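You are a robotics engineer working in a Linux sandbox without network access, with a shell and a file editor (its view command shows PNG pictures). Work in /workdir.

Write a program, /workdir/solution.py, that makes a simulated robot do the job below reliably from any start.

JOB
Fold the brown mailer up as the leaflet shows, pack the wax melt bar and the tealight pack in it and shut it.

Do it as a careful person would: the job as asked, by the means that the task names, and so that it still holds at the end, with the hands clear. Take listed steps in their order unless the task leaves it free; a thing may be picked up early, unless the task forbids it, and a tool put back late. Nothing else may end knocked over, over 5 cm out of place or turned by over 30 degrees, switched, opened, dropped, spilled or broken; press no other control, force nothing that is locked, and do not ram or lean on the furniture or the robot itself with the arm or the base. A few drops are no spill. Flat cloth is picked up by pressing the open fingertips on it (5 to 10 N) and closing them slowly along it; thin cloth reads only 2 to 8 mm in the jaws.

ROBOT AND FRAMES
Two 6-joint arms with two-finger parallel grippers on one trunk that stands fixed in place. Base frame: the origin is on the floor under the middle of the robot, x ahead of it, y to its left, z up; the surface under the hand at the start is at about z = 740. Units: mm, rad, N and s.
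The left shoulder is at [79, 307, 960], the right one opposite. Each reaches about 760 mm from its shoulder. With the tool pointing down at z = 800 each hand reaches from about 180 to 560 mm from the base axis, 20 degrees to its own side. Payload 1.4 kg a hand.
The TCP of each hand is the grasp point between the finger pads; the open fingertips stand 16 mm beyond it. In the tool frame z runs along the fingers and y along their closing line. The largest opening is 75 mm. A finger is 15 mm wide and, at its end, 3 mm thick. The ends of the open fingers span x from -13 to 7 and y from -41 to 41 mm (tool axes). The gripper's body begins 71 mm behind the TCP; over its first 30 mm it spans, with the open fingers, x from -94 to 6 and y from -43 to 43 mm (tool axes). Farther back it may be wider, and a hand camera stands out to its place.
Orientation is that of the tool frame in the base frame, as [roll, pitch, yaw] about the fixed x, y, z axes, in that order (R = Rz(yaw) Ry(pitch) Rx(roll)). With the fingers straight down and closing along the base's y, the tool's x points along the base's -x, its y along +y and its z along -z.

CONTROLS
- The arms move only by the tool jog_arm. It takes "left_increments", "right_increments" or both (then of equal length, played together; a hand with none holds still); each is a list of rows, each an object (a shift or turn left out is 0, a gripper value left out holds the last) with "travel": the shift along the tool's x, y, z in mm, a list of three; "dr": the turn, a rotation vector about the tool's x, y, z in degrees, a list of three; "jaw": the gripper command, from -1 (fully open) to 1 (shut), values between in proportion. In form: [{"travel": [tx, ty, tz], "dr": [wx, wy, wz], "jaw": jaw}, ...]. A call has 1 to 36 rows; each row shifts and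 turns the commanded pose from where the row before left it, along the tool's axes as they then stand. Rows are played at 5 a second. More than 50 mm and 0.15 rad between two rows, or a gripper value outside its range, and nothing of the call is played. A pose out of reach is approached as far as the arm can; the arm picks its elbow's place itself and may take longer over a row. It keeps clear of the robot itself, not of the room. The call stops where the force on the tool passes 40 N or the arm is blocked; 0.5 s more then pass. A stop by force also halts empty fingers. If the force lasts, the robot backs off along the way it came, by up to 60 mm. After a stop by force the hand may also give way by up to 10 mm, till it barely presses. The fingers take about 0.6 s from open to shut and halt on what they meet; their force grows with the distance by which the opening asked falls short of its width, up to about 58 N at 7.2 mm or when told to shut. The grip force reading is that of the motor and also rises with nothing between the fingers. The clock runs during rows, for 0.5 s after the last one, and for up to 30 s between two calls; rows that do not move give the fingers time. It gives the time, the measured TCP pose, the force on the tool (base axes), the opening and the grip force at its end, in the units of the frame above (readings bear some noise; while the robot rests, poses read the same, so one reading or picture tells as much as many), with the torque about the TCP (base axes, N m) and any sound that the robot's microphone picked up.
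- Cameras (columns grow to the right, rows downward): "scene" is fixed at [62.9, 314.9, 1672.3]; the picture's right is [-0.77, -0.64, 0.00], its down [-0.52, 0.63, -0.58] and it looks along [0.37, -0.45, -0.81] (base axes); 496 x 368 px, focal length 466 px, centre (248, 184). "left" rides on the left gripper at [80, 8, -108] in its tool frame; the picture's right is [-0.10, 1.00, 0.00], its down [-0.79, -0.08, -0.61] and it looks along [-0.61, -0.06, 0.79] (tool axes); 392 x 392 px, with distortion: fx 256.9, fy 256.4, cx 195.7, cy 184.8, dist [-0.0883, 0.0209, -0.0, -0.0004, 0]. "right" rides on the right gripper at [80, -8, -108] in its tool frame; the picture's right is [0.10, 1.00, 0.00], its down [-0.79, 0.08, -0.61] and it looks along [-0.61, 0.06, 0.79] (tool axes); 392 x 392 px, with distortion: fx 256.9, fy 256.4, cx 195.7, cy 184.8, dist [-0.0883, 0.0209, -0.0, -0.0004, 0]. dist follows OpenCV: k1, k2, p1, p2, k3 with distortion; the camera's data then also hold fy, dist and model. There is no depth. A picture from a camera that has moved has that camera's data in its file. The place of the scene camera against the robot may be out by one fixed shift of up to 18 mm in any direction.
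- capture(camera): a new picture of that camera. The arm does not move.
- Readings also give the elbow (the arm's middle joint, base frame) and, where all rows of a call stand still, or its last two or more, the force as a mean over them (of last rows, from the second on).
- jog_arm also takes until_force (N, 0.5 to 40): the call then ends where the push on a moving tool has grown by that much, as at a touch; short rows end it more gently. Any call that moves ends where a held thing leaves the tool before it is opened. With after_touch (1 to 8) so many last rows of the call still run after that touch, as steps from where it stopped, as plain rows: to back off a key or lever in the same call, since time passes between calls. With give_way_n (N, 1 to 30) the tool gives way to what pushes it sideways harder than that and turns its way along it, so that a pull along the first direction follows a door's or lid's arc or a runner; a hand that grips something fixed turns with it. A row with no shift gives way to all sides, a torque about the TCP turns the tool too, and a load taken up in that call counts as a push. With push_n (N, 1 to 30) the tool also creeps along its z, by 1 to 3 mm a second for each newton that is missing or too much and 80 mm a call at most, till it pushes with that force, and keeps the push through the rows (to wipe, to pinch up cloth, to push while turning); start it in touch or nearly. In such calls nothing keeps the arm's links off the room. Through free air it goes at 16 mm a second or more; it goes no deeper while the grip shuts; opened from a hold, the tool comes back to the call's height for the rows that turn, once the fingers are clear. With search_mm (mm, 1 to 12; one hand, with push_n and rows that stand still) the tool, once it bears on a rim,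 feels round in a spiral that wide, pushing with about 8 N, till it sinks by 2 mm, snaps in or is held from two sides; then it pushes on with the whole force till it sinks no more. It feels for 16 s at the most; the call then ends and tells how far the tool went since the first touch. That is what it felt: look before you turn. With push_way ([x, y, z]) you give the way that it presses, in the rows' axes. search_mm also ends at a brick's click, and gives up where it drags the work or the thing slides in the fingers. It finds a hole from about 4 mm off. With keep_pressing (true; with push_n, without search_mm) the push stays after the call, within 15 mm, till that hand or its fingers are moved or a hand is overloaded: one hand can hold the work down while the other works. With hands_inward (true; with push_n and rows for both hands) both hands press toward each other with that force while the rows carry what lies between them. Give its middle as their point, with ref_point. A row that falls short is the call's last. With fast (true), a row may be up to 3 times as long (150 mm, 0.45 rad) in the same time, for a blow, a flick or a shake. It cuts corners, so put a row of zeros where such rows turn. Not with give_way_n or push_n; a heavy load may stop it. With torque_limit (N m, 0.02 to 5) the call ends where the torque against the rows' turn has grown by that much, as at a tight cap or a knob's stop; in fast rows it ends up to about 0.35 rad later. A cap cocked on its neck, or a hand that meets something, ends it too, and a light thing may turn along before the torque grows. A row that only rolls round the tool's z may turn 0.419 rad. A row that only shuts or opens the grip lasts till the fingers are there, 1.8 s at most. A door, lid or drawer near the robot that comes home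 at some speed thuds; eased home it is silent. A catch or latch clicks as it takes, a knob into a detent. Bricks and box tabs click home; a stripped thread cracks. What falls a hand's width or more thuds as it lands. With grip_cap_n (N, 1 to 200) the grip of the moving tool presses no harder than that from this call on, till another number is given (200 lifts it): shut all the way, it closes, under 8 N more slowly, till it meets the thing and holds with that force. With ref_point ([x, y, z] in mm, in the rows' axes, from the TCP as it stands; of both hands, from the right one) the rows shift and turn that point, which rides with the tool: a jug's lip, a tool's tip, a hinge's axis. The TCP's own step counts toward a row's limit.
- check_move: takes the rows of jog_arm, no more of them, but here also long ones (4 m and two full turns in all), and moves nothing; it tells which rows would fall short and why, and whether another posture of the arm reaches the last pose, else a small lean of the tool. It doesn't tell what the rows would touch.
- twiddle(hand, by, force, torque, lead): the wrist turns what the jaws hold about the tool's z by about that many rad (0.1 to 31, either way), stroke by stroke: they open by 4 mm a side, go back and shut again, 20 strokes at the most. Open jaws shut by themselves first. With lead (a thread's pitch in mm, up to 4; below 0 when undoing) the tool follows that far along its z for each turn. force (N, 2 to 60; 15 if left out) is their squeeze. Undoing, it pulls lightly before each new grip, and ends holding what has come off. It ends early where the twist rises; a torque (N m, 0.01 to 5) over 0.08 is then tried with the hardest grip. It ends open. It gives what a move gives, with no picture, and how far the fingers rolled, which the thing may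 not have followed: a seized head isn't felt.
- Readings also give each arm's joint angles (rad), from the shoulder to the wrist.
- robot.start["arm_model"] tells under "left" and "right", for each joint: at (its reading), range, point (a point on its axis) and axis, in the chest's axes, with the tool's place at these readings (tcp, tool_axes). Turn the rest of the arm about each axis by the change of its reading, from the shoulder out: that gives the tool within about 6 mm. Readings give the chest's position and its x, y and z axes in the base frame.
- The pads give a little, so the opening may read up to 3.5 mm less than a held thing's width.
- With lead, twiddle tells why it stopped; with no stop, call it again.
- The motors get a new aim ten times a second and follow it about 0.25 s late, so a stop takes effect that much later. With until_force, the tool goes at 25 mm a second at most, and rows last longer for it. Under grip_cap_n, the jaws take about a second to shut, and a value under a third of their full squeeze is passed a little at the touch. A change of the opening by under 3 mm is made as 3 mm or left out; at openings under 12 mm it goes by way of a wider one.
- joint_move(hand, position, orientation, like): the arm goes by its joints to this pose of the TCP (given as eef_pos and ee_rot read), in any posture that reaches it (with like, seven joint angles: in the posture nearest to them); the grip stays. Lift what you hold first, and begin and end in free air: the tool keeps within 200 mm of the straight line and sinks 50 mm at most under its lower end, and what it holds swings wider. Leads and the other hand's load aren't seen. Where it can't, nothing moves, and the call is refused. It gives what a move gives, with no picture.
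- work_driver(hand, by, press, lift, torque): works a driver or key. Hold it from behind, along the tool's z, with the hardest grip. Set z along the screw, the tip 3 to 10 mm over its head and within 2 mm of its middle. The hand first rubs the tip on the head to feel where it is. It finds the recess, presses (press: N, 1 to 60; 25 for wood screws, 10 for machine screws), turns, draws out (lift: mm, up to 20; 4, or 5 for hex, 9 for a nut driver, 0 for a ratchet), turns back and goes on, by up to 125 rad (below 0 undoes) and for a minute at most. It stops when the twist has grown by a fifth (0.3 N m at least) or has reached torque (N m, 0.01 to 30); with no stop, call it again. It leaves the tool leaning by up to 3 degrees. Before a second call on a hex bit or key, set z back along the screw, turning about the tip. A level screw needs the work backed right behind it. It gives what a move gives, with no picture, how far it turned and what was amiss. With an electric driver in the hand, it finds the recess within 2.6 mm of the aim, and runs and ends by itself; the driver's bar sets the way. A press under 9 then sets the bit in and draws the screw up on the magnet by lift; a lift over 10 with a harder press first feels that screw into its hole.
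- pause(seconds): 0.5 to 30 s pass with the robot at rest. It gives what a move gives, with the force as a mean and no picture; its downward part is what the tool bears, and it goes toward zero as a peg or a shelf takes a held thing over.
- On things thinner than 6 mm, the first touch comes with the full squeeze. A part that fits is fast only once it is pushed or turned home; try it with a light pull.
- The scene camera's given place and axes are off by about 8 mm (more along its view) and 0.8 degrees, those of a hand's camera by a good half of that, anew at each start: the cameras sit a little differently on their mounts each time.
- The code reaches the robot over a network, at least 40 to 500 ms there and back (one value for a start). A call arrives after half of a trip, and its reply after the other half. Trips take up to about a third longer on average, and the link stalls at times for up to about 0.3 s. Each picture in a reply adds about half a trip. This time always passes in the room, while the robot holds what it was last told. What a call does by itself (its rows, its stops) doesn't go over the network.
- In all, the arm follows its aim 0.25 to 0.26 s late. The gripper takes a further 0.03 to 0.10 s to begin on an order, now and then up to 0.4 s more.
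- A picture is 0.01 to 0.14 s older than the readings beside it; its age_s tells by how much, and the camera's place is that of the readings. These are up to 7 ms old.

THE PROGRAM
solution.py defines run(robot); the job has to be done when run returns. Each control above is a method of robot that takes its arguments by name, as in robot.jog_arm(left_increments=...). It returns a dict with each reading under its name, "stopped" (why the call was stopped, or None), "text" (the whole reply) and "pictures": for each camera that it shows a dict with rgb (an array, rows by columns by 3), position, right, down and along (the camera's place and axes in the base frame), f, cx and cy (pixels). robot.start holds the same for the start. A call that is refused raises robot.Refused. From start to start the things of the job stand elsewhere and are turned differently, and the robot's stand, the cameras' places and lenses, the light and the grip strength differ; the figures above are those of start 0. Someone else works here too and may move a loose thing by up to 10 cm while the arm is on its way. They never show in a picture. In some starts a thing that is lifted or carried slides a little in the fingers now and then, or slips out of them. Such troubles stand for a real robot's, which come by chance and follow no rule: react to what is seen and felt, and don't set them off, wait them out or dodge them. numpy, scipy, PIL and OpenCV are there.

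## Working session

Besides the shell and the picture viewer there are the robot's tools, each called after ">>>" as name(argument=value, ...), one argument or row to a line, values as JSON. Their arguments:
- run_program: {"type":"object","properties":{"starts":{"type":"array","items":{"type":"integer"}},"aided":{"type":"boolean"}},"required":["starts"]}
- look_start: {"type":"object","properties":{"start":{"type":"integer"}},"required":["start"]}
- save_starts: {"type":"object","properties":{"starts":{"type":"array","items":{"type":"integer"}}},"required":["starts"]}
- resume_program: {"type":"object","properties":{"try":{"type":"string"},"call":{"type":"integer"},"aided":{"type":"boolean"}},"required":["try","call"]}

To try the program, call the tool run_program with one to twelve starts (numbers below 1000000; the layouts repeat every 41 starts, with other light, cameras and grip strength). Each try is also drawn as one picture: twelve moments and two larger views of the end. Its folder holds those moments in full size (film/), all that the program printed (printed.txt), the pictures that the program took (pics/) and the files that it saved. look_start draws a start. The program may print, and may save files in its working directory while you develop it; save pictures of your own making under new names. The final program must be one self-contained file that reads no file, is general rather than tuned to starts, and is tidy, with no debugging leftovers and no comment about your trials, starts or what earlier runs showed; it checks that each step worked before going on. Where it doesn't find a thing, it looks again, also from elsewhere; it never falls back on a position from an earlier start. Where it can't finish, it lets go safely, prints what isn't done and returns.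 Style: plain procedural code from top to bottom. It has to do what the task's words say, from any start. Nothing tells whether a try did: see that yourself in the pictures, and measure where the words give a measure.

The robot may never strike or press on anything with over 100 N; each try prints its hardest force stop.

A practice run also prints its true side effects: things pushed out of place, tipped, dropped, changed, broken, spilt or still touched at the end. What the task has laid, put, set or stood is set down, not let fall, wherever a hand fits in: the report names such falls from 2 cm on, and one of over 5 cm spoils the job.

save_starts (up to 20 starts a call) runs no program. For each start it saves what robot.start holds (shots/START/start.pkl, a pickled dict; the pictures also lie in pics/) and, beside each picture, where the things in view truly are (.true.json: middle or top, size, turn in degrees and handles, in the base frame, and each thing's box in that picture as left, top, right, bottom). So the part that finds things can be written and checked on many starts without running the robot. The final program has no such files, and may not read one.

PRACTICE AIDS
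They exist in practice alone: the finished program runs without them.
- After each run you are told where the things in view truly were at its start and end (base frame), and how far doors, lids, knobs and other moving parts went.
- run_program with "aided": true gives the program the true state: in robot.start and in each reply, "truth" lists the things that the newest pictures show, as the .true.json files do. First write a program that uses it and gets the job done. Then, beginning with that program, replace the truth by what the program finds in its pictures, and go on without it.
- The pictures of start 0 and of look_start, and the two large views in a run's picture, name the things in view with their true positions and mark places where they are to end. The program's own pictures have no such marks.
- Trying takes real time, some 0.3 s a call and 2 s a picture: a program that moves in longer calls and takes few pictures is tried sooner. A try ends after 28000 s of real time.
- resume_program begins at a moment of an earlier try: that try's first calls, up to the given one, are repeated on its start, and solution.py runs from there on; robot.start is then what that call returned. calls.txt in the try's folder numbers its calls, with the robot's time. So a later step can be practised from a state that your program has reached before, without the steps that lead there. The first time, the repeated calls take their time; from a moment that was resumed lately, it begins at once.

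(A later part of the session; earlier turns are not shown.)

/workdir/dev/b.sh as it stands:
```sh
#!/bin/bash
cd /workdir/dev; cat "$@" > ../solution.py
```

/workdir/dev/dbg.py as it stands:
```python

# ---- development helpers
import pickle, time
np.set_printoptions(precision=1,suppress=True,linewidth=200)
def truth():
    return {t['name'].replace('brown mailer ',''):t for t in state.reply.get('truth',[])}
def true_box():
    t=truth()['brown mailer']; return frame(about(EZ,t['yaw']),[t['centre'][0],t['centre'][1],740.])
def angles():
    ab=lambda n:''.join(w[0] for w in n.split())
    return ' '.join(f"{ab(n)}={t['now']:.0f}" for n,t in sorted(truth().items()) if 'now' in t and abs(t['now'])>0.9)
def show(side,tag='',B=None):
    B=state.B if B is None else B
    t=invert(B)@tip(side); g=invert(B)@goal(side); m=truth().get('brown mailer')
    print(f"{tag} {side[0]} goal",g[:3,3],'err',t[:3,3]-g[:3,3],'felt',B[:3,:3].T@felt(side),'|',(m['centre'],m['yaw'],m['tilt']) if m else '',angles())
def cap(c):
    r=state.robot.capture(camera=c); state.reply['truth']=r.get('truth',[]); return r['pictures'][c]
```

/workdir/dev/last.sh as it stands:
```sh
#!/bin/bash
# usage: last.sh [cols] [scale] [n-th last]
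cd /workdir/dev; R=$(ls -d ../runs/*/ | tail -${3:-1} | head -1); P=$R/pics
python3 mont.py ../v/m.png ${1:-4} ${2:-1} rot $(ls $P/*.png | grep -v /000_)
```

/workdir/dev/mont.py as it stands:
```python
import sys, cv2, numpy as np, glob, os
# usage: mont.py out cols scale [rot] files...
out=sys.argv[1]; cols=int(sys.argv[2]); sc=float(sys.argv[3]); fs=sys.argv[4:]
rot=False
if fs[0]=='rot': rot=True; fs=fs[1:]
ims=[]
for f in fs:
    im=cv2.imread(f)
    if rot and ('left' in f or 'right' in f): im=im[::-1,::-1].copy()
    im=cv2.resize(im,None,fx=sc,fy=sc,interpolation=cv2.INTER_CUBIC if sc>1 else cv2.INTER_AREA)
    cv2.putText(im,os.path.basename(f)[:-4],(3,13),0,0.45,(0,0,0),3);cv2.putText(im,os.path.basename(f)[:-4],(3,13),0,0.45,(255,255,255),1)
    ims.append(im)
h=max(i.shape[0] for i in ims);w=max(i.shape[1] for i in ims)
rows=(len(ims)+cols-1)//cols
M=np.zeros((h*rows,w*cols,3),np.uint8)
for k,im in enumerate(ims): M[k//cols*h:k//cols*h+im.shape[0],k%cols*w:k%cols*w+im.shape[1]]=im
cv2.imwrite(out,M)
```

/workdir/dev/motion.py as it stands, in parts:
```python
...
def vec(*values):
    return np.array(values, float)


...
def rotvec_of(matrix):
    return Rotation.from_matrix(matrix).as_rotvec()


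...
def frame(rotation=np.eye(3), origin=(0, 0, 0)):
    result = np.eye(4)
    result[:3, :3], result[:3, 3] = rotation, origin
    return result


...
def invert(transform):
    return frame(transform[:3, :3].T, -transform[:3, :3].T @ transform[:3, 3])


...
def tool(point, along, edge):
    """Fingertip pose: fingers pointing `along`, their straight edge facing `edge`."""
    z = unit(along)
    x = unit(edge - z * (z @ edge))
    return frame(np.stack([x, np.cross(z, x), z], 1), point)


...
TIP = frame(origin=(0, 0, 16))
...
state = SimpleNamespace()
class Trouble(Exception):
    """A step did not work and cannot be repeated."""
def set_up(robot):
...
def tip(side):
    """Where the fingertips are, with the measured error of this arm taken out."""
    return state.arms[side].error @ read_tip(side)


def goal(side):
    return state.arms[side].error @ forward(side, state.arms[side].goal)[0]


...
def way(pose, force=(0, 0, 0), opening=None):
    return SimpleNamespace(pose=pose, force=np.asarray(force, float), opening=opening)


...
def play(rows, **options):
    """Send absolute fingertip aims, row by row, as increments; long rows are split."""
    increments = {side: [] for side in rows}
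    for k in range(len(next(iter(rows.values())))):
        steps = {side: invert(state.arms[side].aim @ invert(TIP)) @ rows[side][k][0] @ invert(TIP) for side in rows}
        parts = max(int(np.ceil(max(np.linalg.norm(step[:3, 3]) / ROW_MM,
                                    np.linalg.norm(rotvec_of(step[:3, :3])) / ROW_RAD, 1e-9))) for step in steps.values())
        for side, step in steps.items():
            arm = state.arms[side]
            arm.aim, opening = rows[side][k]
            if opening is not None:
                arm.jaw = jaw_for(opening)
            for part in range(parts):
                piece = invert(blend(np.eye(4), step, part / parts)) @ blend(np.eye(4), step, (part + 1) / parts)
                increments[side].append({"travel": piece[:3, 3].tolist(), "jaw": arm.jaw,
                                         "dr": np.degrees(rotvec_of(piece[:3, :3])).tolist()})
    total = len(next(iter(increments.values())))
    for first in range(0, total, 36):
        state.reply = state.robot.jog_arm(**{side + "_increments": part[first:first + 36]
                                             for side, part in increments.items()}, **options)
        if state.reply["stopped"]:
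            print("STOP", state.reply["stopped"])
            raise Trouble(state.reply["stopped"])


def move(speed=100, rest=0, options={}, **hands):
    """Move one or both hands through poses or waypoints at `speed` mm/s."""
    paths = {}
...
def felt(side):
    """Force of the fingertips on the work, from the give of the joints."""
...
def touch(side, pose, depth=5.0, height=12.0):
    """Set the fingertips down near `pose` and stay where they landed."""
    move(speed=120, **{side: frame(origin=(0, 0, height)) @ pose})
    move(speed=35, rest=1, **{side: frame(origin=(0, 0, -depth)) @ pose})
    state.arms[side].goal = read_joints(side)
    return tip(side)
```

>>> run_program(
  starts=[35],
  aided=true,
)

```text
start 35: the program ran to its end; ended at 150 s after 39 calls; force stops 0; side effects: order box is still touched; picture: runs/011_start35/film.png
truly, at the start (base frame, mm): brown mailer middle [486.0, 11.0, 741.0], turned -92.0 degrees; wax melt bar middle [470.0, 294.0, 749.0], turned -107.0 degrees; brown mailer inside top [490.0, 10.0, 743.0], turned -92.0 degrees; tealight pack middle [482.0, -339.0, 749.0], turned -95.0 degrees; brown mailer left front ear middle [407.0, 120.0, 741.0], turned to -0.0 degrees (shut 90.0, open 0.0); brown mailer front wall middle [403.0, 13.0, 741.0], turned to 0.0 degrees (shut 90.0, open 0.0); brown mailer left outer wall middle [489.0, 130.0, 741.0], turned to -0.0 degrees (shut 90.0, open 0.0); brown mailer left wall top middle [490.0, 165.0, 741.0], turned to -0.0 degrees (shut 90.0, open 0.0); brown mailer left inner wall middle [491.0, 199.0, 741.0], turned to -0.0 degrees (shut 90.0, open 0.0); brown mailer right front ear middle [401.0, -95.0, 741.0], turned to -0.0 degrees (shut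 90.0, open 0.0); brown mailer left back ear middle [570.0, 116.0, 741.0], turned to 0.0 degrees (shut 90.0, open 0.0); brown mailer back wall middle [569.0, 8.0, 741.0], turned to -0.0 degrees (shut 90.0, open 0.0); brown mailer right outer wall middle [482.0, -109.0, 741.0], turned to -0.0 degrees (shut 90.0, open 0.0); brown mailer right wall top middle [481.0, -144.0, 741.0], turned to -0.0 degrees (shut 90.0, open 0.0); brown mailer right back ear middle [564.0, -99.0, 741.0], turned to 0.0 degrees (shut 90.0, open 0.0); brown mailer right inner wall middle [480.0, -178.0, 741.0], turned to -0.0 degrees (shut 90.0, open 0.0)
truly, at the end (base frame, mm): brown mailer middle [386.0, 8.0, 741.0], turned -88.0 degrees; wax melt bar middle [470.0, 294.0, 749.0], turned -107.0 degrees; brown mailer inside top [390.0, 8.0, 743.0], turned -88.0 degrees; tealight pack middle [482.0, -339.0, 749.0], turned -95.0 degrees; brown mailer back wall middle [469.0, 11.0, 741.0], turned to 0.0 degrees (shut 90.0, open 0.0); brown mailer left back ear middle [463.0, 119.0, 742.0], turned to 0.0 degrees (shut 90.0, open 0.0); brown mailer left outer wall middle [381.0, 128.0, 741.0], turned to 0.0 degrees (shut 90.0, open 0.0); brown mailer left wall top middle [380.0, 163.0, 742.0], turned to 0.0 degrees (shut 90.0, open 0.0); brown mailer front wall middle [304.0, 4.0, 742.0], turned to 0.1 degrees (shut 90.0, open 0.0); brown mailer lid middle [551.0, 15.0, 741.0], turned to -0.0 degrees (shut 90.0, open 0.0); brown mailer left front ear middle [300.0, 112.0, 742.0], turned to 0.0 degrees (shut 90.0, open 0.0); brown mailer left lid wing middle [546.0, 115.0, 742.0], turned to 0.0 degrees (shut 90.0, open 0.0); brown mailer right back ear middle [472.0, -96.0, 742.0], turned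 to 0.0 degrees (shut 90.0, open 0.0); brown mailer right front ear middle [309.0, -103.0, 742.0], turned to 0.0 degrees (shut 90.0, open 0.0); brown mailer left inner wall middle [379.0, 196.0, 742.0], turned to -0.0 degrees (shut 90.0, open 0.0); brown mailer right outer wall middle [391.0, -112.0, 742.0], turned to 0.0 degrees (shut 90.0, open 0.0)
truly, parts that move: brown mailer left front ear turns from 90 (shut) to 0 (open) degrees: -0 at the start, -0 to -0 on the way, 0 at the end; brown mailer front wall turns from 90 (shut) to 0 (open) degrees: 0 at the start, 0 to 0.1 on the way, 0.1 at the end; brown mailer left outer wall turns from 90 (shut) to 0 (open) degrees: -0 at the start, -0 to -0 on the way, 0 at the end; brown mailer left wall top turns from 90 (shut) to 0 (open) degrees: -0 at the start, -0 to -0 on the way, 0 at the end; brown mailer left inner wall turns from 90 (shut) to 0 (open) degrees: -0 at the start, -0 to -0 on the way, -0 at the end; brown mailer right front ear turns from 90 (shut) to 0 (open) degrees: -0 at the start, -0 to -0 on the way, 0 at the end; brown mailer left back ear turns from 90 (shut) to 0 (open) degrees: 0 at the start, 0 to 0 on the way, 0 at the end; brown mailer back wall turns from 90 (shut) to 0 (open) degrees: -0 at the start, -0 to -0 on the way, 0 at the end
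, -88.0, 0) 
   back r goal [ 35.  -79.1  11.2] err [ 21.1 -42.9  60.1] felt [ -5.5  49.  -38.5] | ([386.0, 8.0, 741.0], -88.0, 0) 
   wait r goal [ 35.  -79.1  11.2] err [ 21.6 -43.   60.6] felt [ -5.5  49.2 -38.7] | ([386.0, 8.0, 741.0], -88.0, 0) 
at 50 r goal [ 35.  -63.4  54.4] err [ 21.4 -41.3  69.7] felt [ -6.3  48.2 -36.8] | ([386.0, 8.0, 741.0], -88.0, 0) 
   back r goal [ 35.  -79.1  11.2] err [ 17.4 -44.4  70.3] felt [ -6.6  53.1 -41.7] | ([386.0, 8.0, 741.0], -88.0, 0) 
   wait r goal [ 35.  -79.1  11.2] err [ 18.1 -44.6  69.6] felt [ -6.5  53.2 -41.8] | ([386.0, 8.0, 741.0], -88.0, 0) 
at 70 r goal [ 35.  -49.6  62.4] err [ 24.9 -41.   68.1] felt [ -5.7  45.5 -33.9] | ([386.0, 8.0, 741.0], -88.0, 0) 
   back r goal [ 35.  -79.8  19.2] err [ 21.6 -47.2  68.1] felt [ -6.7  53.2 -42.2] | ([386.0, 8.0, 741.0], -88.0, 0) 
   wait r goal [ 35.  -79.8  19.2] err [ 22.  -47.5  67.8] felt [ -6.6  53.3 -42.3] | ([386.0, 8.0, 741.0], -88.0, 0) 
at 90 r goal [ 35.  -33.8  65.2] err [ 24.8 -40.3  66.5] felt [ -5.5  44.6 -32.2] | ([386.0, 8.0, 741.0], -88.0, 0) 
   back r goal [ 35.  -77.   34.9] err [ 22.7 -46.8  68.4] felt [ -7.   52.6 -41.1] | ([386.0, 8.0, 741.0], -88.0, 0) 
   wait r goal [ 35.  -77.   34.9] err [ 23.1 -47.1  68. ] felt [ -6.9  52.7 -41.3] | ([386.0, 8.0, 741.0], -88.0, 0) 
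at 105 r goal [ 35.  -21.9  63.6] err [ 27.3 -41.5  67.6] felt [ -4.9  43.4 -30.9] | ([386.0, 8.0, 741.0], -88.0, 0) 
   back r goal [ 35.  -71.5  45.6] err [ 24.  -46.9  68.4] felt [ -6.9  52.1 -40.1] | ([386.0, 8.0, 741.0], -88.0, 0) 
   wait r goal [ 35.  -71.5  45.6] err [ 24.5 -47.1  68. ] felt [ -6.8  52.2 -40.2] | ([386.0, 8.0, 741.0], -88.0, 0) 
at 120 r goal [ 35.  -10.8  59. ] err [ 26.5 -42.4  67.9] felt [ -4.4  42.6 -30.1] | ([386.0, 8.0, 741.0], -88.0, 0) 
   back r goal [ 35.  -63.4  54.4] err [ 24.7 -47.   67.6] felt [ -6.6  50.7 -38.3] | ([386.0, 8.0, 741.0], -88.0, 0) 
   wait r goal [ 35.  -63.4  54.4] err [ 25.1 -47.3  67.2] felt [ -6.6  50.8 -38.5] | ([386.0, 8.0, 741.0], -88.0, 0) 
at 140 r goal [35.   1.4 48.7] err [ 27.5 -41.6  68.3] felt [ -3.8  40.3 -28.3] | ([386.0, 8.0, 741.0], -88.0, 0) 
   back r goal [ 35.  -49.6  62.4] err [ 23.8 -46.8  67.9] felt [ -5.8  46.6 -34.1] | ([386.0, 8.0, 741.0], -88.0, 0) 
   wait r goal [ 35.  -49.6  62.4] err [ 24.1 -47.   67.9] felt [ -5.8  46.7 -34.2] | ([386.0, 8.0, 741.0], -88.0, 0) 
   wait r goal [ 35.  -49.6  62.4] err [ 25.3 -48.2  67.9] felt [ -5.7  47.4 -34.9] | ([386.0, 8.0, 741.0], -88.0, 0)
```

```bash
cd /workdir/dev; R=$(ls -d ../runs/*/ | tail -1); head -14 $R/printed.txt; ./last.sh 3 1.0
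```

```text
 l goal [ 3.1 10.4  4.4] err [-0.6 -2.  -2.4] felt [  0.    1.  -14.3] | ([486.0, 11.0, 741.0], -92.0, 0) 
 l goal [  18.  -113.     4.4] err [-3.2  6.9 -0.9] felt [ 0.6 -4.9 -8.8] | ([394.0, 4.0, 741.0], -87.0, 0) 
 l goal [-30.1  36.4   5.4] err [-1.8 -0.3 -2.4] felt [  0.8  -0.  -16.3] | ([386.0, 8.0, 741.0], -88.0, 0) 
 r goal [ 35.  -84.3  -4.3] err [ 12.3 -36.7  67.6] felt [ -6.3  48.2 -38.8] | ([386.0, 8.0, 741.0], -88.0, 0) 
at 30 r goal [ 35.  -73.7  42.2] err [ 21.  -48.3  29. ] felt [ -1.7  42.7 -34.3] | ([386.0, 8.0, 741.0], -88.0, 0) 
   back r goal [ 35.  -79.1  11.2] err [ 21.1 -42.9  60.1] felt [ -5.5  49.  -38.5] | ([386.0, 8.0, 741.0], -88.0, 0) 
   wait r goal [ 35.  -79.1  11.2] err [ 21.6 -43.   60.6] felt [ -5.5  49.2 -38.7] | ([386.0, 8.0, 741.0], -88.0, 0) 
at 50 r goal [ 35.  -63.4  54.4] err [ 21.4 -41.3  69.7] felt [ -6.3  48.2 -36.8] | ([386.0, 8.0, 741.0], -88.0, 0) 
   back r goal [ 35.  -79.1  11.2] err [ 17.4 -44.4  70.3] felt [ -6.6  53.1 -41.7] | ([386.0, 8.0, 741.0], -88.0, 0) 
   wait r goal [ 35.  -79.1  11.2] err [ 18.1 -44.6  69.6] felt [ -6.5  53.2 -41.8] | ([386.0, 8.0, 741.0], -88.0, 0) 
at 70 r goal [ 35.  -49.6  62.4] err [ 24.9 -41.   68.1] felt [ -5.7  45.5 -33.9] | ([386.0, 8.0, 741.0], -88.0, 0) 
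   back r goal [ 35.  -79.8  19.2] err [ 21.6 -47.2  68.1] felt [ -6.7  53.2 -42.2] | ([386.0, 8.0, 741.0], -88.0, 0) 
   wait r goal [ 35.  -79.8  19.2] err [ 22.  -47.5  67.8] felt [ -6.6  53.3 -42.3] | ([386.0, 8.0, 741.0], -88.0, 0) 
at 90 r goal [ 35.  -33.8  65.2] err [ 24.8 -40.3  66.5] felt [ -5.5  44.6 -32.2] | ([386.0, 8.0, 741.0], -88.0, 0) 
```

View /workdir/v/m.png

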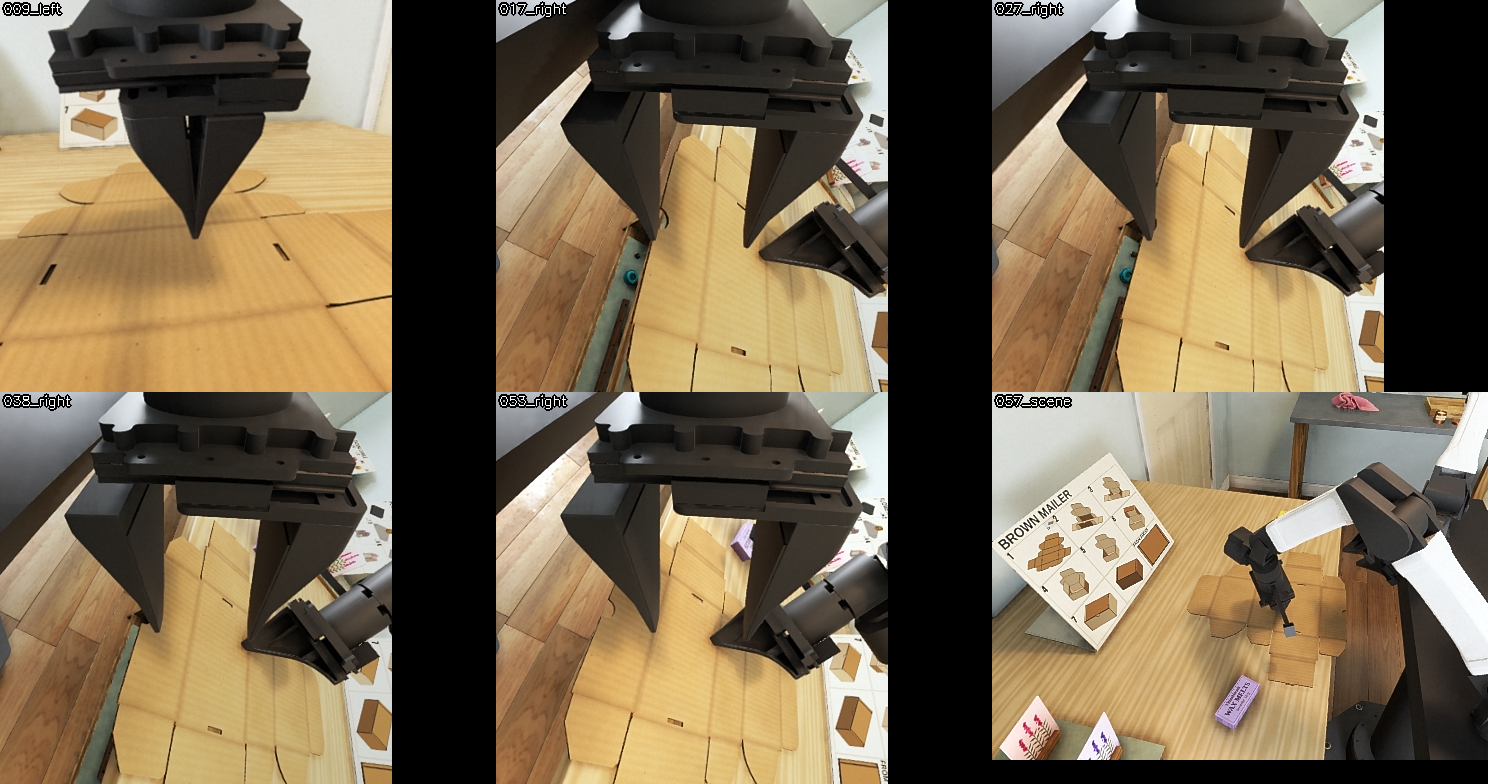

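```bash
cd /workdir/dev; cat > e8.py <<'E'
def chk(side,pose):
    st=invert(state.arms[side].aim@invert(TIP))@pose@invert(TIP)
    r=state.robot.check_move(**{side+'_increments':[{'travel':st[:3,3].tolist(),'dr':np.degrees(rotvec_of(st[:3,:3])).tolist()}]})
    return r['text']
def run(robot):
    set_up(robot); B=state.B=true_box()
    T=lambda p,a,e: state.B@tool(vec(*p),vec(*a),vec(*e))
    move(speed=150,right=tool(vec(380,-100,800),vec(0,0,-1),vec(0,-1,0)))
    for name,a,e in [('down,cam right',(0,0,-1),(0,-1,0)),('down,cam back',(0,0,-1),(-1,0,0)),('fwd25',(.466,0,-1),(0,-1,0)),('fwd45',(1,0,-1),(0,-1,0)),('side45',(0,1,-1),(-1,0,0)),('side45 camfwd',(0,1,-1),(1,0,0)),('back30',(-.58,.3,-1),(0,-1,0))]:
        for z in (730,):
            print(name,z,chk('right',tool(vec(60,-100,z),vec(*a),vec(*e))) if 0 else '')
            pose0=tool(vec(380,-100,z+70),vec(*a),vec(*e))
            st=invert(state.arms['right'].aim@invert(TIP))@pose0@invert(TIP)
            rows=[{'travel':st[:3,3].tolist(),'dr':np.degrees(rotvec_of(st[:3,:3])).tolist()},{'travel':(pose0[:3,:3].T@vec(0,0,-70)).tolist()}]+[{'travel':(pose0[:3,:3].T@vec(-10,0,0)).tolist()}]*30
            print(robot.check_move(right_increments=rows)['text'][:330])
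    move(speed=150,right=tool(vec(380,-350,900),vec(0,0,-1),vec(-1,0,0)))
    # friction
    P=lambda x,y,z: T((x,y,z),(0,0.45,-1),(0,-1,0))
    move(speed=150,left=way(P(0,30,40),opening=0))
    for y in (15,0,-15): move(speed=20,left=P(0,y,40)); show('left','air')
    for N in (6,12,20):
        B=state.B=true_box()
        p=touch('left',P(0,30,3)); move(left=way(p,(0,0,-N)),rest=1); show('left','N')
        for y in (10,20,30):
            move(speed=20,left=way(frame(origin=B[:3,:3]@vec(0,-y,0))@p,(0,0,-N))); show('left'); print(state.reply['left_force'])
        move(left=frame(origin=(0,0,30))@goal('left')); show('left','up')
    B=state.B=true_box()
    for N in (6,):
        p=touch('left',P(-160,150,0)); move(left=way(p,(0,0,-N)),rest=1); show('left','table')
        for y in (10,20,30,40):
            move(speed=20,left=way(frame(origin=B[:3,:3]@vec(0,-y,0))@p,(0,0,-N))); show('left'); print(state.reply['left_force'])
        move(left=frame(origin=(0,0,30))@goal('left'))
    r=robot.jog_arm(left_increments=[{'travel':[45,0,0]}]*10); print(r['text'][:600]); print(r['stopped'],[k for k in r if 'short' in k])
E
./b.sh motion.py dbg.py e8.py
```

```text
(no output)
```

>>> run_program(
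  starts=[35],
  aided=true,
)

```text
start 35: the program crashed; ended at 45 s after 33 calls; force stops 0; side effects: order box is still touched; picture: runs/012_start35/film.png
truly, at the start (base frame, mm): brown mailer middle [486.0, 11.0, 741.0], turned -92.0 degrees; wax melt bar middle [470.0, 294.0, 749.0], turned -107.0 degrees; brown mailer inside top [490.0, 10.0, 743.0], turned -92.0 degrees; tealight pack middle [482.0, -339.0, 749.0], turned -95.0 degrees; brown mailer left front ear middle [407.0, 120.0, 741.0], turned to -0.0 degrees (shut 90.0, open 0.0); brown mailer front wall middle [403.0, 13.0, 741.0], turned to 0.0 degrees (shut 90.0, open 0.0); brown mailer left outer wall middle [489.0, 130.0, 741.0], turned to -0.0 degrees (shut 90.0, open 0.0); brown mailer left wall top middle [490.0, 165.0, 741.0], turned to -0.0 degrees (shut 90.0, open 0.0); brown mailer left inner wall middle [491.0, 199.0, 741.0], turned to -0.0 degrees (shut 90.0, open 0.0); brown mailer right front ear middle [401.0, -95.0, 741.0], turned to -0.0 degrees (shut 90.0, open 0.0); brown mailer left back ear middle [570.0, 116.0, 741.0], turned to 0.0 degrees (shut 90.0, open 0.0); brown mailer back wall middle [569.0, 8.0, 741.0], turned to -0.0 degrees (shut 90.0, open 0.0); brown mailer right outer wall middle [482.0, -109.0, 741.0], turned to -0.0 degrees (shut 90.0, open 0.0); brown mailer right wall top middle [481.0, -144.0, 741.0], turned to -0.0 degrees (shut 90.0, open 0.0); brown mailer right back ear middle [564.0, -99.0, 741.0], turned to 0.0 degrees (shut 90.0, open 0.0); brown mailer right inner wall middle [480.0, -178.0, 741.0], turned to -0.0 degrees (shut 90.0, open 0.0)
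truly, at the end (base frame, mm): brown mailer middle [454.0, 16.0, 741.0], turned -91.0 degrees; wax melt bar middle [470.0, 294.0, 749.0], turned -107.0 degrees; brown mailer inside top [458.0, 16.0, 743.0], turned -91.0 degrees; tealight pack middle [482.0, -339.0, 749.0], turned -95.0 degrees; brown mailer back wall middle [537.0, 14.0, 742.0], turned to 0.0 degrees (shut 90.0, open 0.0); brown mailer front wall middle [372.0, 17.0, 742.0], turned to 0.0 degrees (shut 90.0, open 0.0); brown mailer right outer wall middle [452.0, -104.0, 741.0], turned to 0.0 degrees (shut 90.0, open 0.0); brown mailer left outer wall middle [456.0, 136.0, 742.0], turned to 0.0 degrees (shut 90.0, open 0.0); brown mailer right back ear middle [534.0, -93.0, 742.0], turned to 0.0 degrees (shut 90.0, open 0.0); brown mailer left back ear middle [538.0, 122.0, 742.0], turned to 0.0 degrees (shut 90.0, open 0.0); brown mailer lid middle [619.0, 13.0, 742.0], turned to -0.0 degrees (shut 90.0, open 0.0); brown mailer right front ear middle [371.0, -90.0, 742.0], turned to 0.0 degrees (shut 90.0, open 0.0); brown mailer left front ear middle [375.0, 125.0, 742.0], turned to 0.0 degrees (shut 90.0, open 0.0); brown mailer right wall top middle [452.0, -139.0, 742.0], turned to 0.0 degrees (shut 90.0, open 0.0); brown mailer left wall top middle [457.0, 171.0, 742.0], turned to 0.0 degrees (shut 90.0, open 0.0); brown mailer right lid wing middle [617.0, -87.0, 742.0], turned to 0.0 degrees (shut 90.0, open 0.0)
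truly, parts that move: brown mailer left front ear turns from 90 (shut) to 0 (open) degrees: -0 at the start, -0 to -0 on the way, 0 at the end; brown mailer front wall turns from 90 (shut) to 0 (open) degrees: 0 at the start, 0 to 0 on the way, 0 at the end; brown mailer left outer wall turns from 90 (shut) to 0 (open) degrees: -0 at the start, -0 to -0 on the way, 0 at the end; brown mailer left wall top turns from 90 (shut) to 0 (open) degrees: -0 at the start, -0 to -0 on the way, 0 at the end; brown mailer left inner wall turns from 90 (shut) to 0 (open) degrees: -0 at the start, -0 to -0 on the way, -0 at the end; brown mailer right front ear turns from 90 (shut) to 0 (open) degrees: -0 at the start, -0 to -0 on the way, 0 at the end; brown mailer left back ear turns from 90 (shut) to 0 (open) degrees: 0 at the start, 0 to 0 on the way, 0 at the end; brown mailer back wall turns from 90 (shut) to 0 (open) degrees: -0 at the start, -0 to -0 on the way, 0 at the end
  1.3 -9.8] | ([486.0, 11.0, 741.0], -92.0, 0) 
 l goal [-2.5 22.2  4.4] err [ 1.2  8.3 -0.4] felt [-0.1 -1.6 -3.2] | ([486.0, 11.0, 741.0], -92.0, 0) 
[7.6, -4.5, 3.3]
 l goal [-2.5 12.2  4.4] err [ 1.1 14.3 -0.2] felt [-0.1 -2.5 -2.3] | ([483.0, 11.0, 741.0], -91.0, 0) 
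[7.9, -3.7, 3.0]
 l goal [-2.5  2.2  4.4] err [-0.3 13.7 -0.1] felt [-0.  -2.8 -2.1] | ([475.0, 12.0, 741.0], -91.0, 0) 
[7.8, -3.7, 3.5]
up l goal [-2.5  2.2 34.4] err [-1.8  0.8 -1.8] felt [-0.2 -2.4  4.7] | ([472.0, 13.0, 742.0], -91.0, 0) 
N l goal [-6.8 35.7  4.3] err [-1.2 -1.6 -2.3] felt [ -0.2   1.6 -15.4] | ([472.0, 13.0, 741.0], -91.0, 0) 
 l goal [-6.8 25.7  4.3] err [ 1.3  6.2 -1.6] felt [-0.2 -1.4 -8.7] | ([472.0, 13.0, 741.0], -91.0, 0) 
[7.2, -4.9, 10.4]
 l goal [-6.8 15.7  4.3] err [ 1.3 15.  -2.2] felt [-0.3 -3.4 -6.7] | ([472.0, 13.0, 741.0], -91.0, 0) 
[6.8, -4.2, 7.4]
 l goal [-6.8  5.7  4.3] err [ 0.4 18.8 -1.7] felt [-0.4 -4.2 -5.7] | ([467.0, 13.0, 741.0], -91.0, 0) 
[6.7, -3.0, 7.7]
up l goal [-6.8  5.7 34.3] err [0.1 1.2 0.6] felt [-0.  -1.6  3.5] | ([454.0, 16.0, 742.0], -91.0, 0) 
N l goal [-0.8 29.6  4.2] err [-2.9 -5.7 -5.4] felt [ -0.1   0.1 -22.2] | ([454.0, 16.0, 741.0], -91.0, 0) 
 l goal [-0.8 19.6  4.2] err [ 0.5  3.7 -3.7] felt [ -0.6  -1.8 -15.7] | ([454.0, 16.0, 741.0], -91.0, 0) 
[4.9, -1.4, 16.2]
 l goal [-0.8  9.6  4.2] err [ 0.1 12.6 -4. ] felt [ -0.6  -3.3 -13.7] | ([454.0, 16.0, 741.0], -91.0, 0) 
[6.8, -2.2, 13.1]
STOP stopped in row 3 (left hand): the arm was blocked (hand on something outside); the commanded pose is now the measured one
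Traceback (most recent call last):
  File "solution.py", line 272, in run
    move(speed=20,left=way(frame(origin=B[:3,:3]@vec(0,-y,0))@p,(0,0,-N))); show('left'); print(state.reply['left_force'])
    ~~~~^^^^^^^^^^^^^^^^^^^^^^^^^^^^^^^^^^^^^^^^^^^^^^^^^^^^^^^^^^^^^^^^^^
  File "solution.py", line 211, in move
    play({side: part + [part[-1]] * rest for side, part in rows.items()}, **options)
    ~~~~^^^^^^^^^^^^^^^^^^^^^^^^^^^^^^^^^^^^^^^^^^^^^^^^^^^^^^^^^^^^^^^^^^^^^^^^^^^^
  File "solution.py", line 193, in play
    raise Trouble(state.reply["stopped"])
<run_path>.Trouble: stopped in row 3 (left hand): the arm was blocked (hand on something outside); the commanded pose is now the measured one
```

```bash
cd /workdir/dev; R=$(ls -d ../runs/*/ | tail -1); head -36 $R/printed.txt
```

```text
down,cam right 730 
right hand would fall short: row 18, 19, 20, 21, 22, 23, 24, 25, 26, 27, 28, 29, 30, 31, 32 (row 18: the arm would meet the robot's body; short by 9.0 mm and 0.0 rad; no clear posture reaches the last pose from here)
down,cam back 730 
right hand would fall short: row 15, 16, 17, 18, 19, 20, 21, 22, 23, 24, 25, 26, 27, 28, 29, 30, 31, 32 (row 15: the arm would meet the robot's body; short by 7.0 mm and 0.0 rad; no clear posture reaches the last pose from here)
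fwd25 730 
right hand would fall short: row 15, 16, 17, 18, 19, 20, 21, 22, 23, 24, 25, 26, 27, 28, 29, 30, 31, 32 (row 15: the arm would meet the robot's body; short by 5.0 mm and 0.0 rad; no clear posture reaches the last pose from here)
fwd45 730 
right hand would fall short: row 8, 9, 10, 11, 12, 13, 14, 15, 16, 17, 18, 19, 20, 21, 22, 23, 24, 25, 26, 27, 28, 29, 30, 31, 32 (row 8: the arm would meet the robot's body; short by 10.0 mm and 0.0 rad; no clear posture reaches the last pose from here)
side45 730 
right hand would fall short: row 14, 15, 16, 17, 18, 19, 20, 21, 22, 23, 24, 25, 26, 27, 28, 29, 30, 31, 32 (row 14: the arm would meet the robot's body; short by 6.0 mm and 0.0 rad; no clear posture reaches the last pose from here)
side45 camfwd 730 
right hand would fall short: row 1, 2, 3, 4, 5, 6, 7, 8, 9, 10, 11, 12, 13, 14, 15, 16, 17, 18, 19, 20, 21, 22, 23, 24, 25, 26, 27, 28, 29, 30, 31, 32 (row 1: joint 6 at its end (1 is at the shoulder); short by 6.0 mm and 0.541 rad; no clear posture reaches the last pose from here)
back30 730 
right hand would fall short: row 22, 23, 24, 25, 26, 27, 28, 29, 30, 31, 32 (row 22: the arm would meet the robot's body; short by 10.0 mm and 0.0 rad; no clear posture reaches the last pose from here)
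air l goal [ 0. 15. 40.] err [-2.3 -0.6 -6.9] felt [ 0.1 -0.4  3.2] | ([486.0, 11.0, 741.0], -92.0, 0) 
air l goal [ 0.  0. 40.] err [-0.7 -1.9 -7.5] felt [ 0.  -0.1  3.2] | ([486.0, 11.0, 741.0], -92.0, 0) 
air l goal [  0. -15.  40.] err [ 0.7 -2.3 -6. ] felt [0.  0.2 2.6] | ([486.0, 11.0, 741.0], -92.0, 0) 
N l goal [-2.5 32.2  4.4] err [-1.1 -0.5 -1.1] felt [ 0.6  1.3 -9.8] | ([486.0, 11.0, 741.0], -92.0, 0) 
 l goal [-2.5 22.2  4.4] err [ 1.2  8.3 -0.4] felt [-0.1 -1.6 -3.2] | ([486.0, 11.0, 741.0], -92.0, 0) 
[7.6, -4.5, 3.3]
 l goal [-2.5 12.2  4.4] err [ 1.1 14.3 -0.2] felt [-0.1 -2.5 -2.3] | ([483.0, 11.0, 741.0], -91.0, 0) 
[7.9, -3.7, 3.0]
 l goal [-2.5  2.2  4.4] err [-0.3 13.7 -0.1] felt [-0.  -2.8 -2.1] | ([475.0, 12.0, 741.0], -91.0, 0) 
[7.8, -3.7, 3.5]
up l goal [-2.5  2.2 34.4] err [-1.8  0.8 -1.8] felt [-0.2 -2.4  4.7] | ([472.0, 13.0, 742.0], -91.0, 0) 
N l goal [-6.8 35.7  4.3] err [-1.2 -1.6 -2.3] felt [ -0.2   1.6 -15.4] | ([472.0, 13.0, 741.0], -91.0, 0) 
 l goal [-6.8 25.7  4.3] err [ 1.3  6.2 -1.6] felt [-0.2 -1.4 -8.7] | ([472.0, 13.0, 741.0], -91.0, 0) 
[7.2, -4.9, 10.4]
 l goal [-6.8 15.7  4.3] err [ 1.3 15.  -2.2] felt [-0.3 -3.4 -6.7] | ([472.0, 13.0, 741.0], -91.0, 0) 
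[6.8, -4.2, 7.4]
 l goal [-6.8  5.7  4.3] err [ 0.4 18.8 -1.7] felt [-0.4 -4.2 -5.7] | ([467.0, 13.0, 741.0], -91.0, 0) 
[6.7, -3.0, 7.7]
up l goal [-6.8  5.7 34.3] err [0.1 1.2 0.6] felt [-0.  -1.6  3.5] | ([454.0, 16.0, 742.0], -91.0, 0) 
N l goal [-0.8 29.6  4.2] err [-2.9 -5.7 -5.4] felt [ -0.1   0.1 -22.2] | ([454.0, 16.0, 741.0], -91.0, 0) 
 l goal [-0.8 19.6  4.2] err [ 0.5  3.7 -3.7] felt [ -0.6  -1.8 -15.7] | ([454.0, 16.0, 741.0], -91.0, 0) 
[4.9, -1.4, 16.2]
```

```bash
cd /workdir/dev; python3 - <<'E'
s=open('motion.py').read()
s=s.replace('''        if state.reply["stopped"]:
            print("STOP", state.reply["stopped"])
            raise Trouble(state.reply["stopped"])
''','''        if state.reply["stopped"]:
            print("STOP", state.reply["stopped"])
            raise Trouble(state.reply["stopped"])
        if "short" in state.reply["text"]:
            print("SHORT", [line for line in state.reply["text"].splitlines() if "short" in line])
            raise Trouble("short")
''')
open('motion.py','w').write(s)
E
cat > e9.py <<'E'
def run(robot):
    set_up(robot); B=state.B=true_box()
    T=lambda p,a,e: state.B@tool(vec(*p),vec(*a),vec(*e))
    hold=lambda z: T((10,30,z),(0.55,0.0,-1),(-1,-0.5,0))
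    op=30
    move(speed=150,left=way(hold(60),opening=0),right=way(T((35,-110,60),(0,.4,-1),(1,0,0)),opening=op))
    p=touch('left',hold(3)); move(left=way(p,(0,0,-12)),rest=2); show('left'); cap('right')
    for tilt,push in ((25,8),(25,16),(25,26),(10,16),(35,16)):
        B=state.B=true_box()
        th=np.radians(tilt); a=vec(0,np.sin(th),-np.cos(th)); n=vec(0,np.cos(th),np.sin(th))
        S=lambda y,z: T(vec(30,y,z)+n*op/2,a,(1,0,0))
        at=lambda:(invert(B)@tip('right'))[:3,3]-n*op/2
        p=touch('right',S(-122,0),depth=3); z0=at()[2]; print('--',tilt,push,'touch',at())
        move(speed=15,right=[way(S(-114.5+8,z0-1.5))],rest=1); print('edge',at(),B[:3,:3].T@felt('right'))
        move(speed=20,right=[way(S(-114.5+push,z0))],rest=0); print('push',at(),B[:3,:3].T@felt('right'))
        for z in range(3,46,3):
            ph=np.arcsin(z/63)
            move(speed=20,right=S(-114.5+push+63*(1-np.cos(ph)),z0+z)); w=truth()['front wall']['now']
            q=at(); print(z,q[1:],B[:3,:3].T@felt('right'),'wall',w,'edge z %.1f'%(63*np.sin(np.radians(w))))
            if q[2]-z0-63*np.sin(np.radians(w))>6: break
        move(speed=100,right=[S(-130,q[2]+15),S(-130,20)])
        if truth()['front wall']['now']>3: break
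    show('right')
E
./b.sh motion.py dbg.py e9.py
```

```text
(no output)
```

>>> run_program(
  starts=[35],
  aided=true,
)

```text
start 35: the program crashed; ended at 6 s after 2 calls; force stops 0; side effects: none; picture: runs/013_start35/film.png
truly, at the start (base frame, mm): brown mailer middle [486.0, 11.0, 741.0], turned -92.0 degrees; wax melt bar middle [470.0, 294.0, 749.0], turned -107.0 degrees; brown mailer inside top [490.0, 10.0, 743.0], turned -92.0 degrees; tealight pack middle [482.0, -339.0, 749.0], turned -95.0 degrees; brown mailer left front ear middle [407.0, 120.0, 741.0], turned to -0.0 degrees (shut 90.0, open 0.0); brown mailer front wall middle [403.0, 13.0, 741.0], turned to 0.0 degrees (shut 90.0, open 0.0); brown mailer left outer wall middle [489.0, 130.0, 741.0], turned to -0.0 degrees (shut 90.0, open 0.0); brown mailer left wall top middle [490.0, 165.0, 741.0], turned to -0.0 degrees (shut 90.0, open 0.0); brown mailer left inner wall middle [491.0, 199.0, 741.0], turned to -0.0 degrees (shut 90.0, open 0.0); brown mailer right front ear middle [401.0, -95.0, 741.0], turned to -0.0 degrees (shut 90.0, open 0.0); brown mailer left back ear middle [570.0, 116.0, 741.0], turned to 0.0 degrees (shut 90.0, open 0.0); brown mailer back wall middle [569.0, 8.0, 741.0], turned to -0.0 degrees (shut 90.0, open 0.0); brown mailer right outer wall middle [482.0, -109.0, 741.0], turned to -0.0 degrees (shut 90.0, open 0.0); brown mailer right wall top middle [481.0, -144.0, 741.0], turned to -0.0 degrees (shut 90.0, open 0.0); brown mailer right back ear middle [564.0, -99.0, 741.0], turned to 0.0 degrees (shut 90.0, open 0.0); brown mailer right inner wall middle [480.0, -178.0, 741.0], turned to -0.0 degrees (shut 90.0, open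 0.0)
truly, at the end (base frame, mm): brown mailer middle [486.0, 11.0, 741.0], turned -92.0 degrees; wax melt bar middle [470.0, 294.0, 749.0], turned -107.0 degrees; brown mailer inside top [490.0, 10.0, 743.0], turned -92.0 degrees; tealight pack middle [482.0, -339.0, 749.0], turned -95.0 degrees; brown mailer back wall middle [569.0, 8.0, 741.0], turned to -0.0 degrees (shut 90.0, open 0.0); brown mailer front wall middle [403.0, 13.0, 741.0], turned to 0.0 degrees (shut 90.0, open 0.0); brown mailer right front ear middle [401.0, -95.0, 741.0], turned to -0.0 degrees (shut 90.0, open 0.0); brown mailer right back ear middle [564.0, -99.0, 741.0], turned to 0.0 degrees (shut 90.0, open 0.0); brown mailer left back ear middle [570.0, 116.0, 741.0], turned to 0.0 degrees (shut 90.0, open 0.0); brown mailer right outer wall middle [482.0, -109.0, 741.0], turned to -0.0 degrees (shut 90.0, open 0.0); brown mailer left outer wall middle [489.0, 130.0, 741.0], turned to -0.0 degrees (shut 90.0, open 0.0); brown mailer lid middle [650.0, 6.0, 741.0], turned to -0.0 degrees (shut 90.0, open 0.0); brown mailer left front ear middle [407.0, 120.0, 741.0], turned to -0.0 degrees (shut 90.0, open 0.0); brown mailer right wall top middle [481.0, -144.0, 741.0], turned to -0.0 degrees (shut 90.0, open 0.0); brown mailer left wall top middle [490.0, 165.0, 741.0], turned to -0.0 degrees (shut 90.0, open 0.0); brown mailer right lid wing middle [647.0, -94.0, 741.0], turned to 0.0 degrees (shut 90.0, open 0.0)
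truly, parts that move: brown mailer left front ear turns from 90 (shut) to 0 (open) degrees: -0 at the start, -0 to -0 on the way, -0 at the end; brown mailer front wall turns from 90 (shut) to 0 (open) degrees: 0 at the start, 0 to 0 on the way, 0 at the end; brown mailer left outer wall turns from 90 (shut) to 0 (open) degrees: -0 at the start, -0 to -0 on the way, -0 at the end; brown mailer left wall top turns from 90 (shut) to 0 (open) degrees: -0 at the start, -0 to -0 on the way, -0 at the end; brown mailer left inner wall turns from 90 (shut) to 0 (open) degrees: -0 at the start, -0 to -0 on the way, -0 at the end; brown mailer right front ear turns from 90 (shut) to 0 (open) degrees: -0 at the start, -0 to -0 on the way, -0 at the end; brown mailer left back ear turns from 90 (shut) to 0 (open) degrees: 0 at the start, 0 to 0 on the way, 0 at the end; brown mailer back wall turns from 90 (shut) to 0 (open) degrees: -0 at the start, -0 to -0 on the way, -0 at the end
SHORT ['left hand out of reach, approached as far as the arm can: row 2 (row 2: the arm would meet the other arm; short by 6.0 mm and 0.0 rad)']
Traceback (most recent call last):
  File "solution.py", line 257, in run
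    p=touch('left',hold(3)); move(left=way(p,(0,0,-12)),rest=2); show('left'); cap('right')
  File "solution.py", line 230, in touch
    move(speed=120, **{side: frame(origin=(0, 0, height)) @ pose})
    ~~~~^^^^^^^^^^^^^^^^^^^^^^^^^^^^^^^^^^^^^^^^^^^^^^^^^^^^^^^^^^
  File "solution.py", line 214, in move
    play({side: part + [part[-1]] * rest for side, part in rows.items()}, **options)
    ~~~~^^^^^^^^^^^^^^^^^^^^^^^^^^^^^^^^^^^^^^^^^^^^^^^^^^^^^^^^^^^^^^^^^^^^^^^^^^^^
  File "solution.py", line 196, in play
    raise Trouble("short")
<run_path>.Trouble: short
```

```bash
cd /workdir/dev; R=$(ls -d ../runs/*/ | tail -1); head -c -1900 $R/printed.txt
```

```text
(no output)
```

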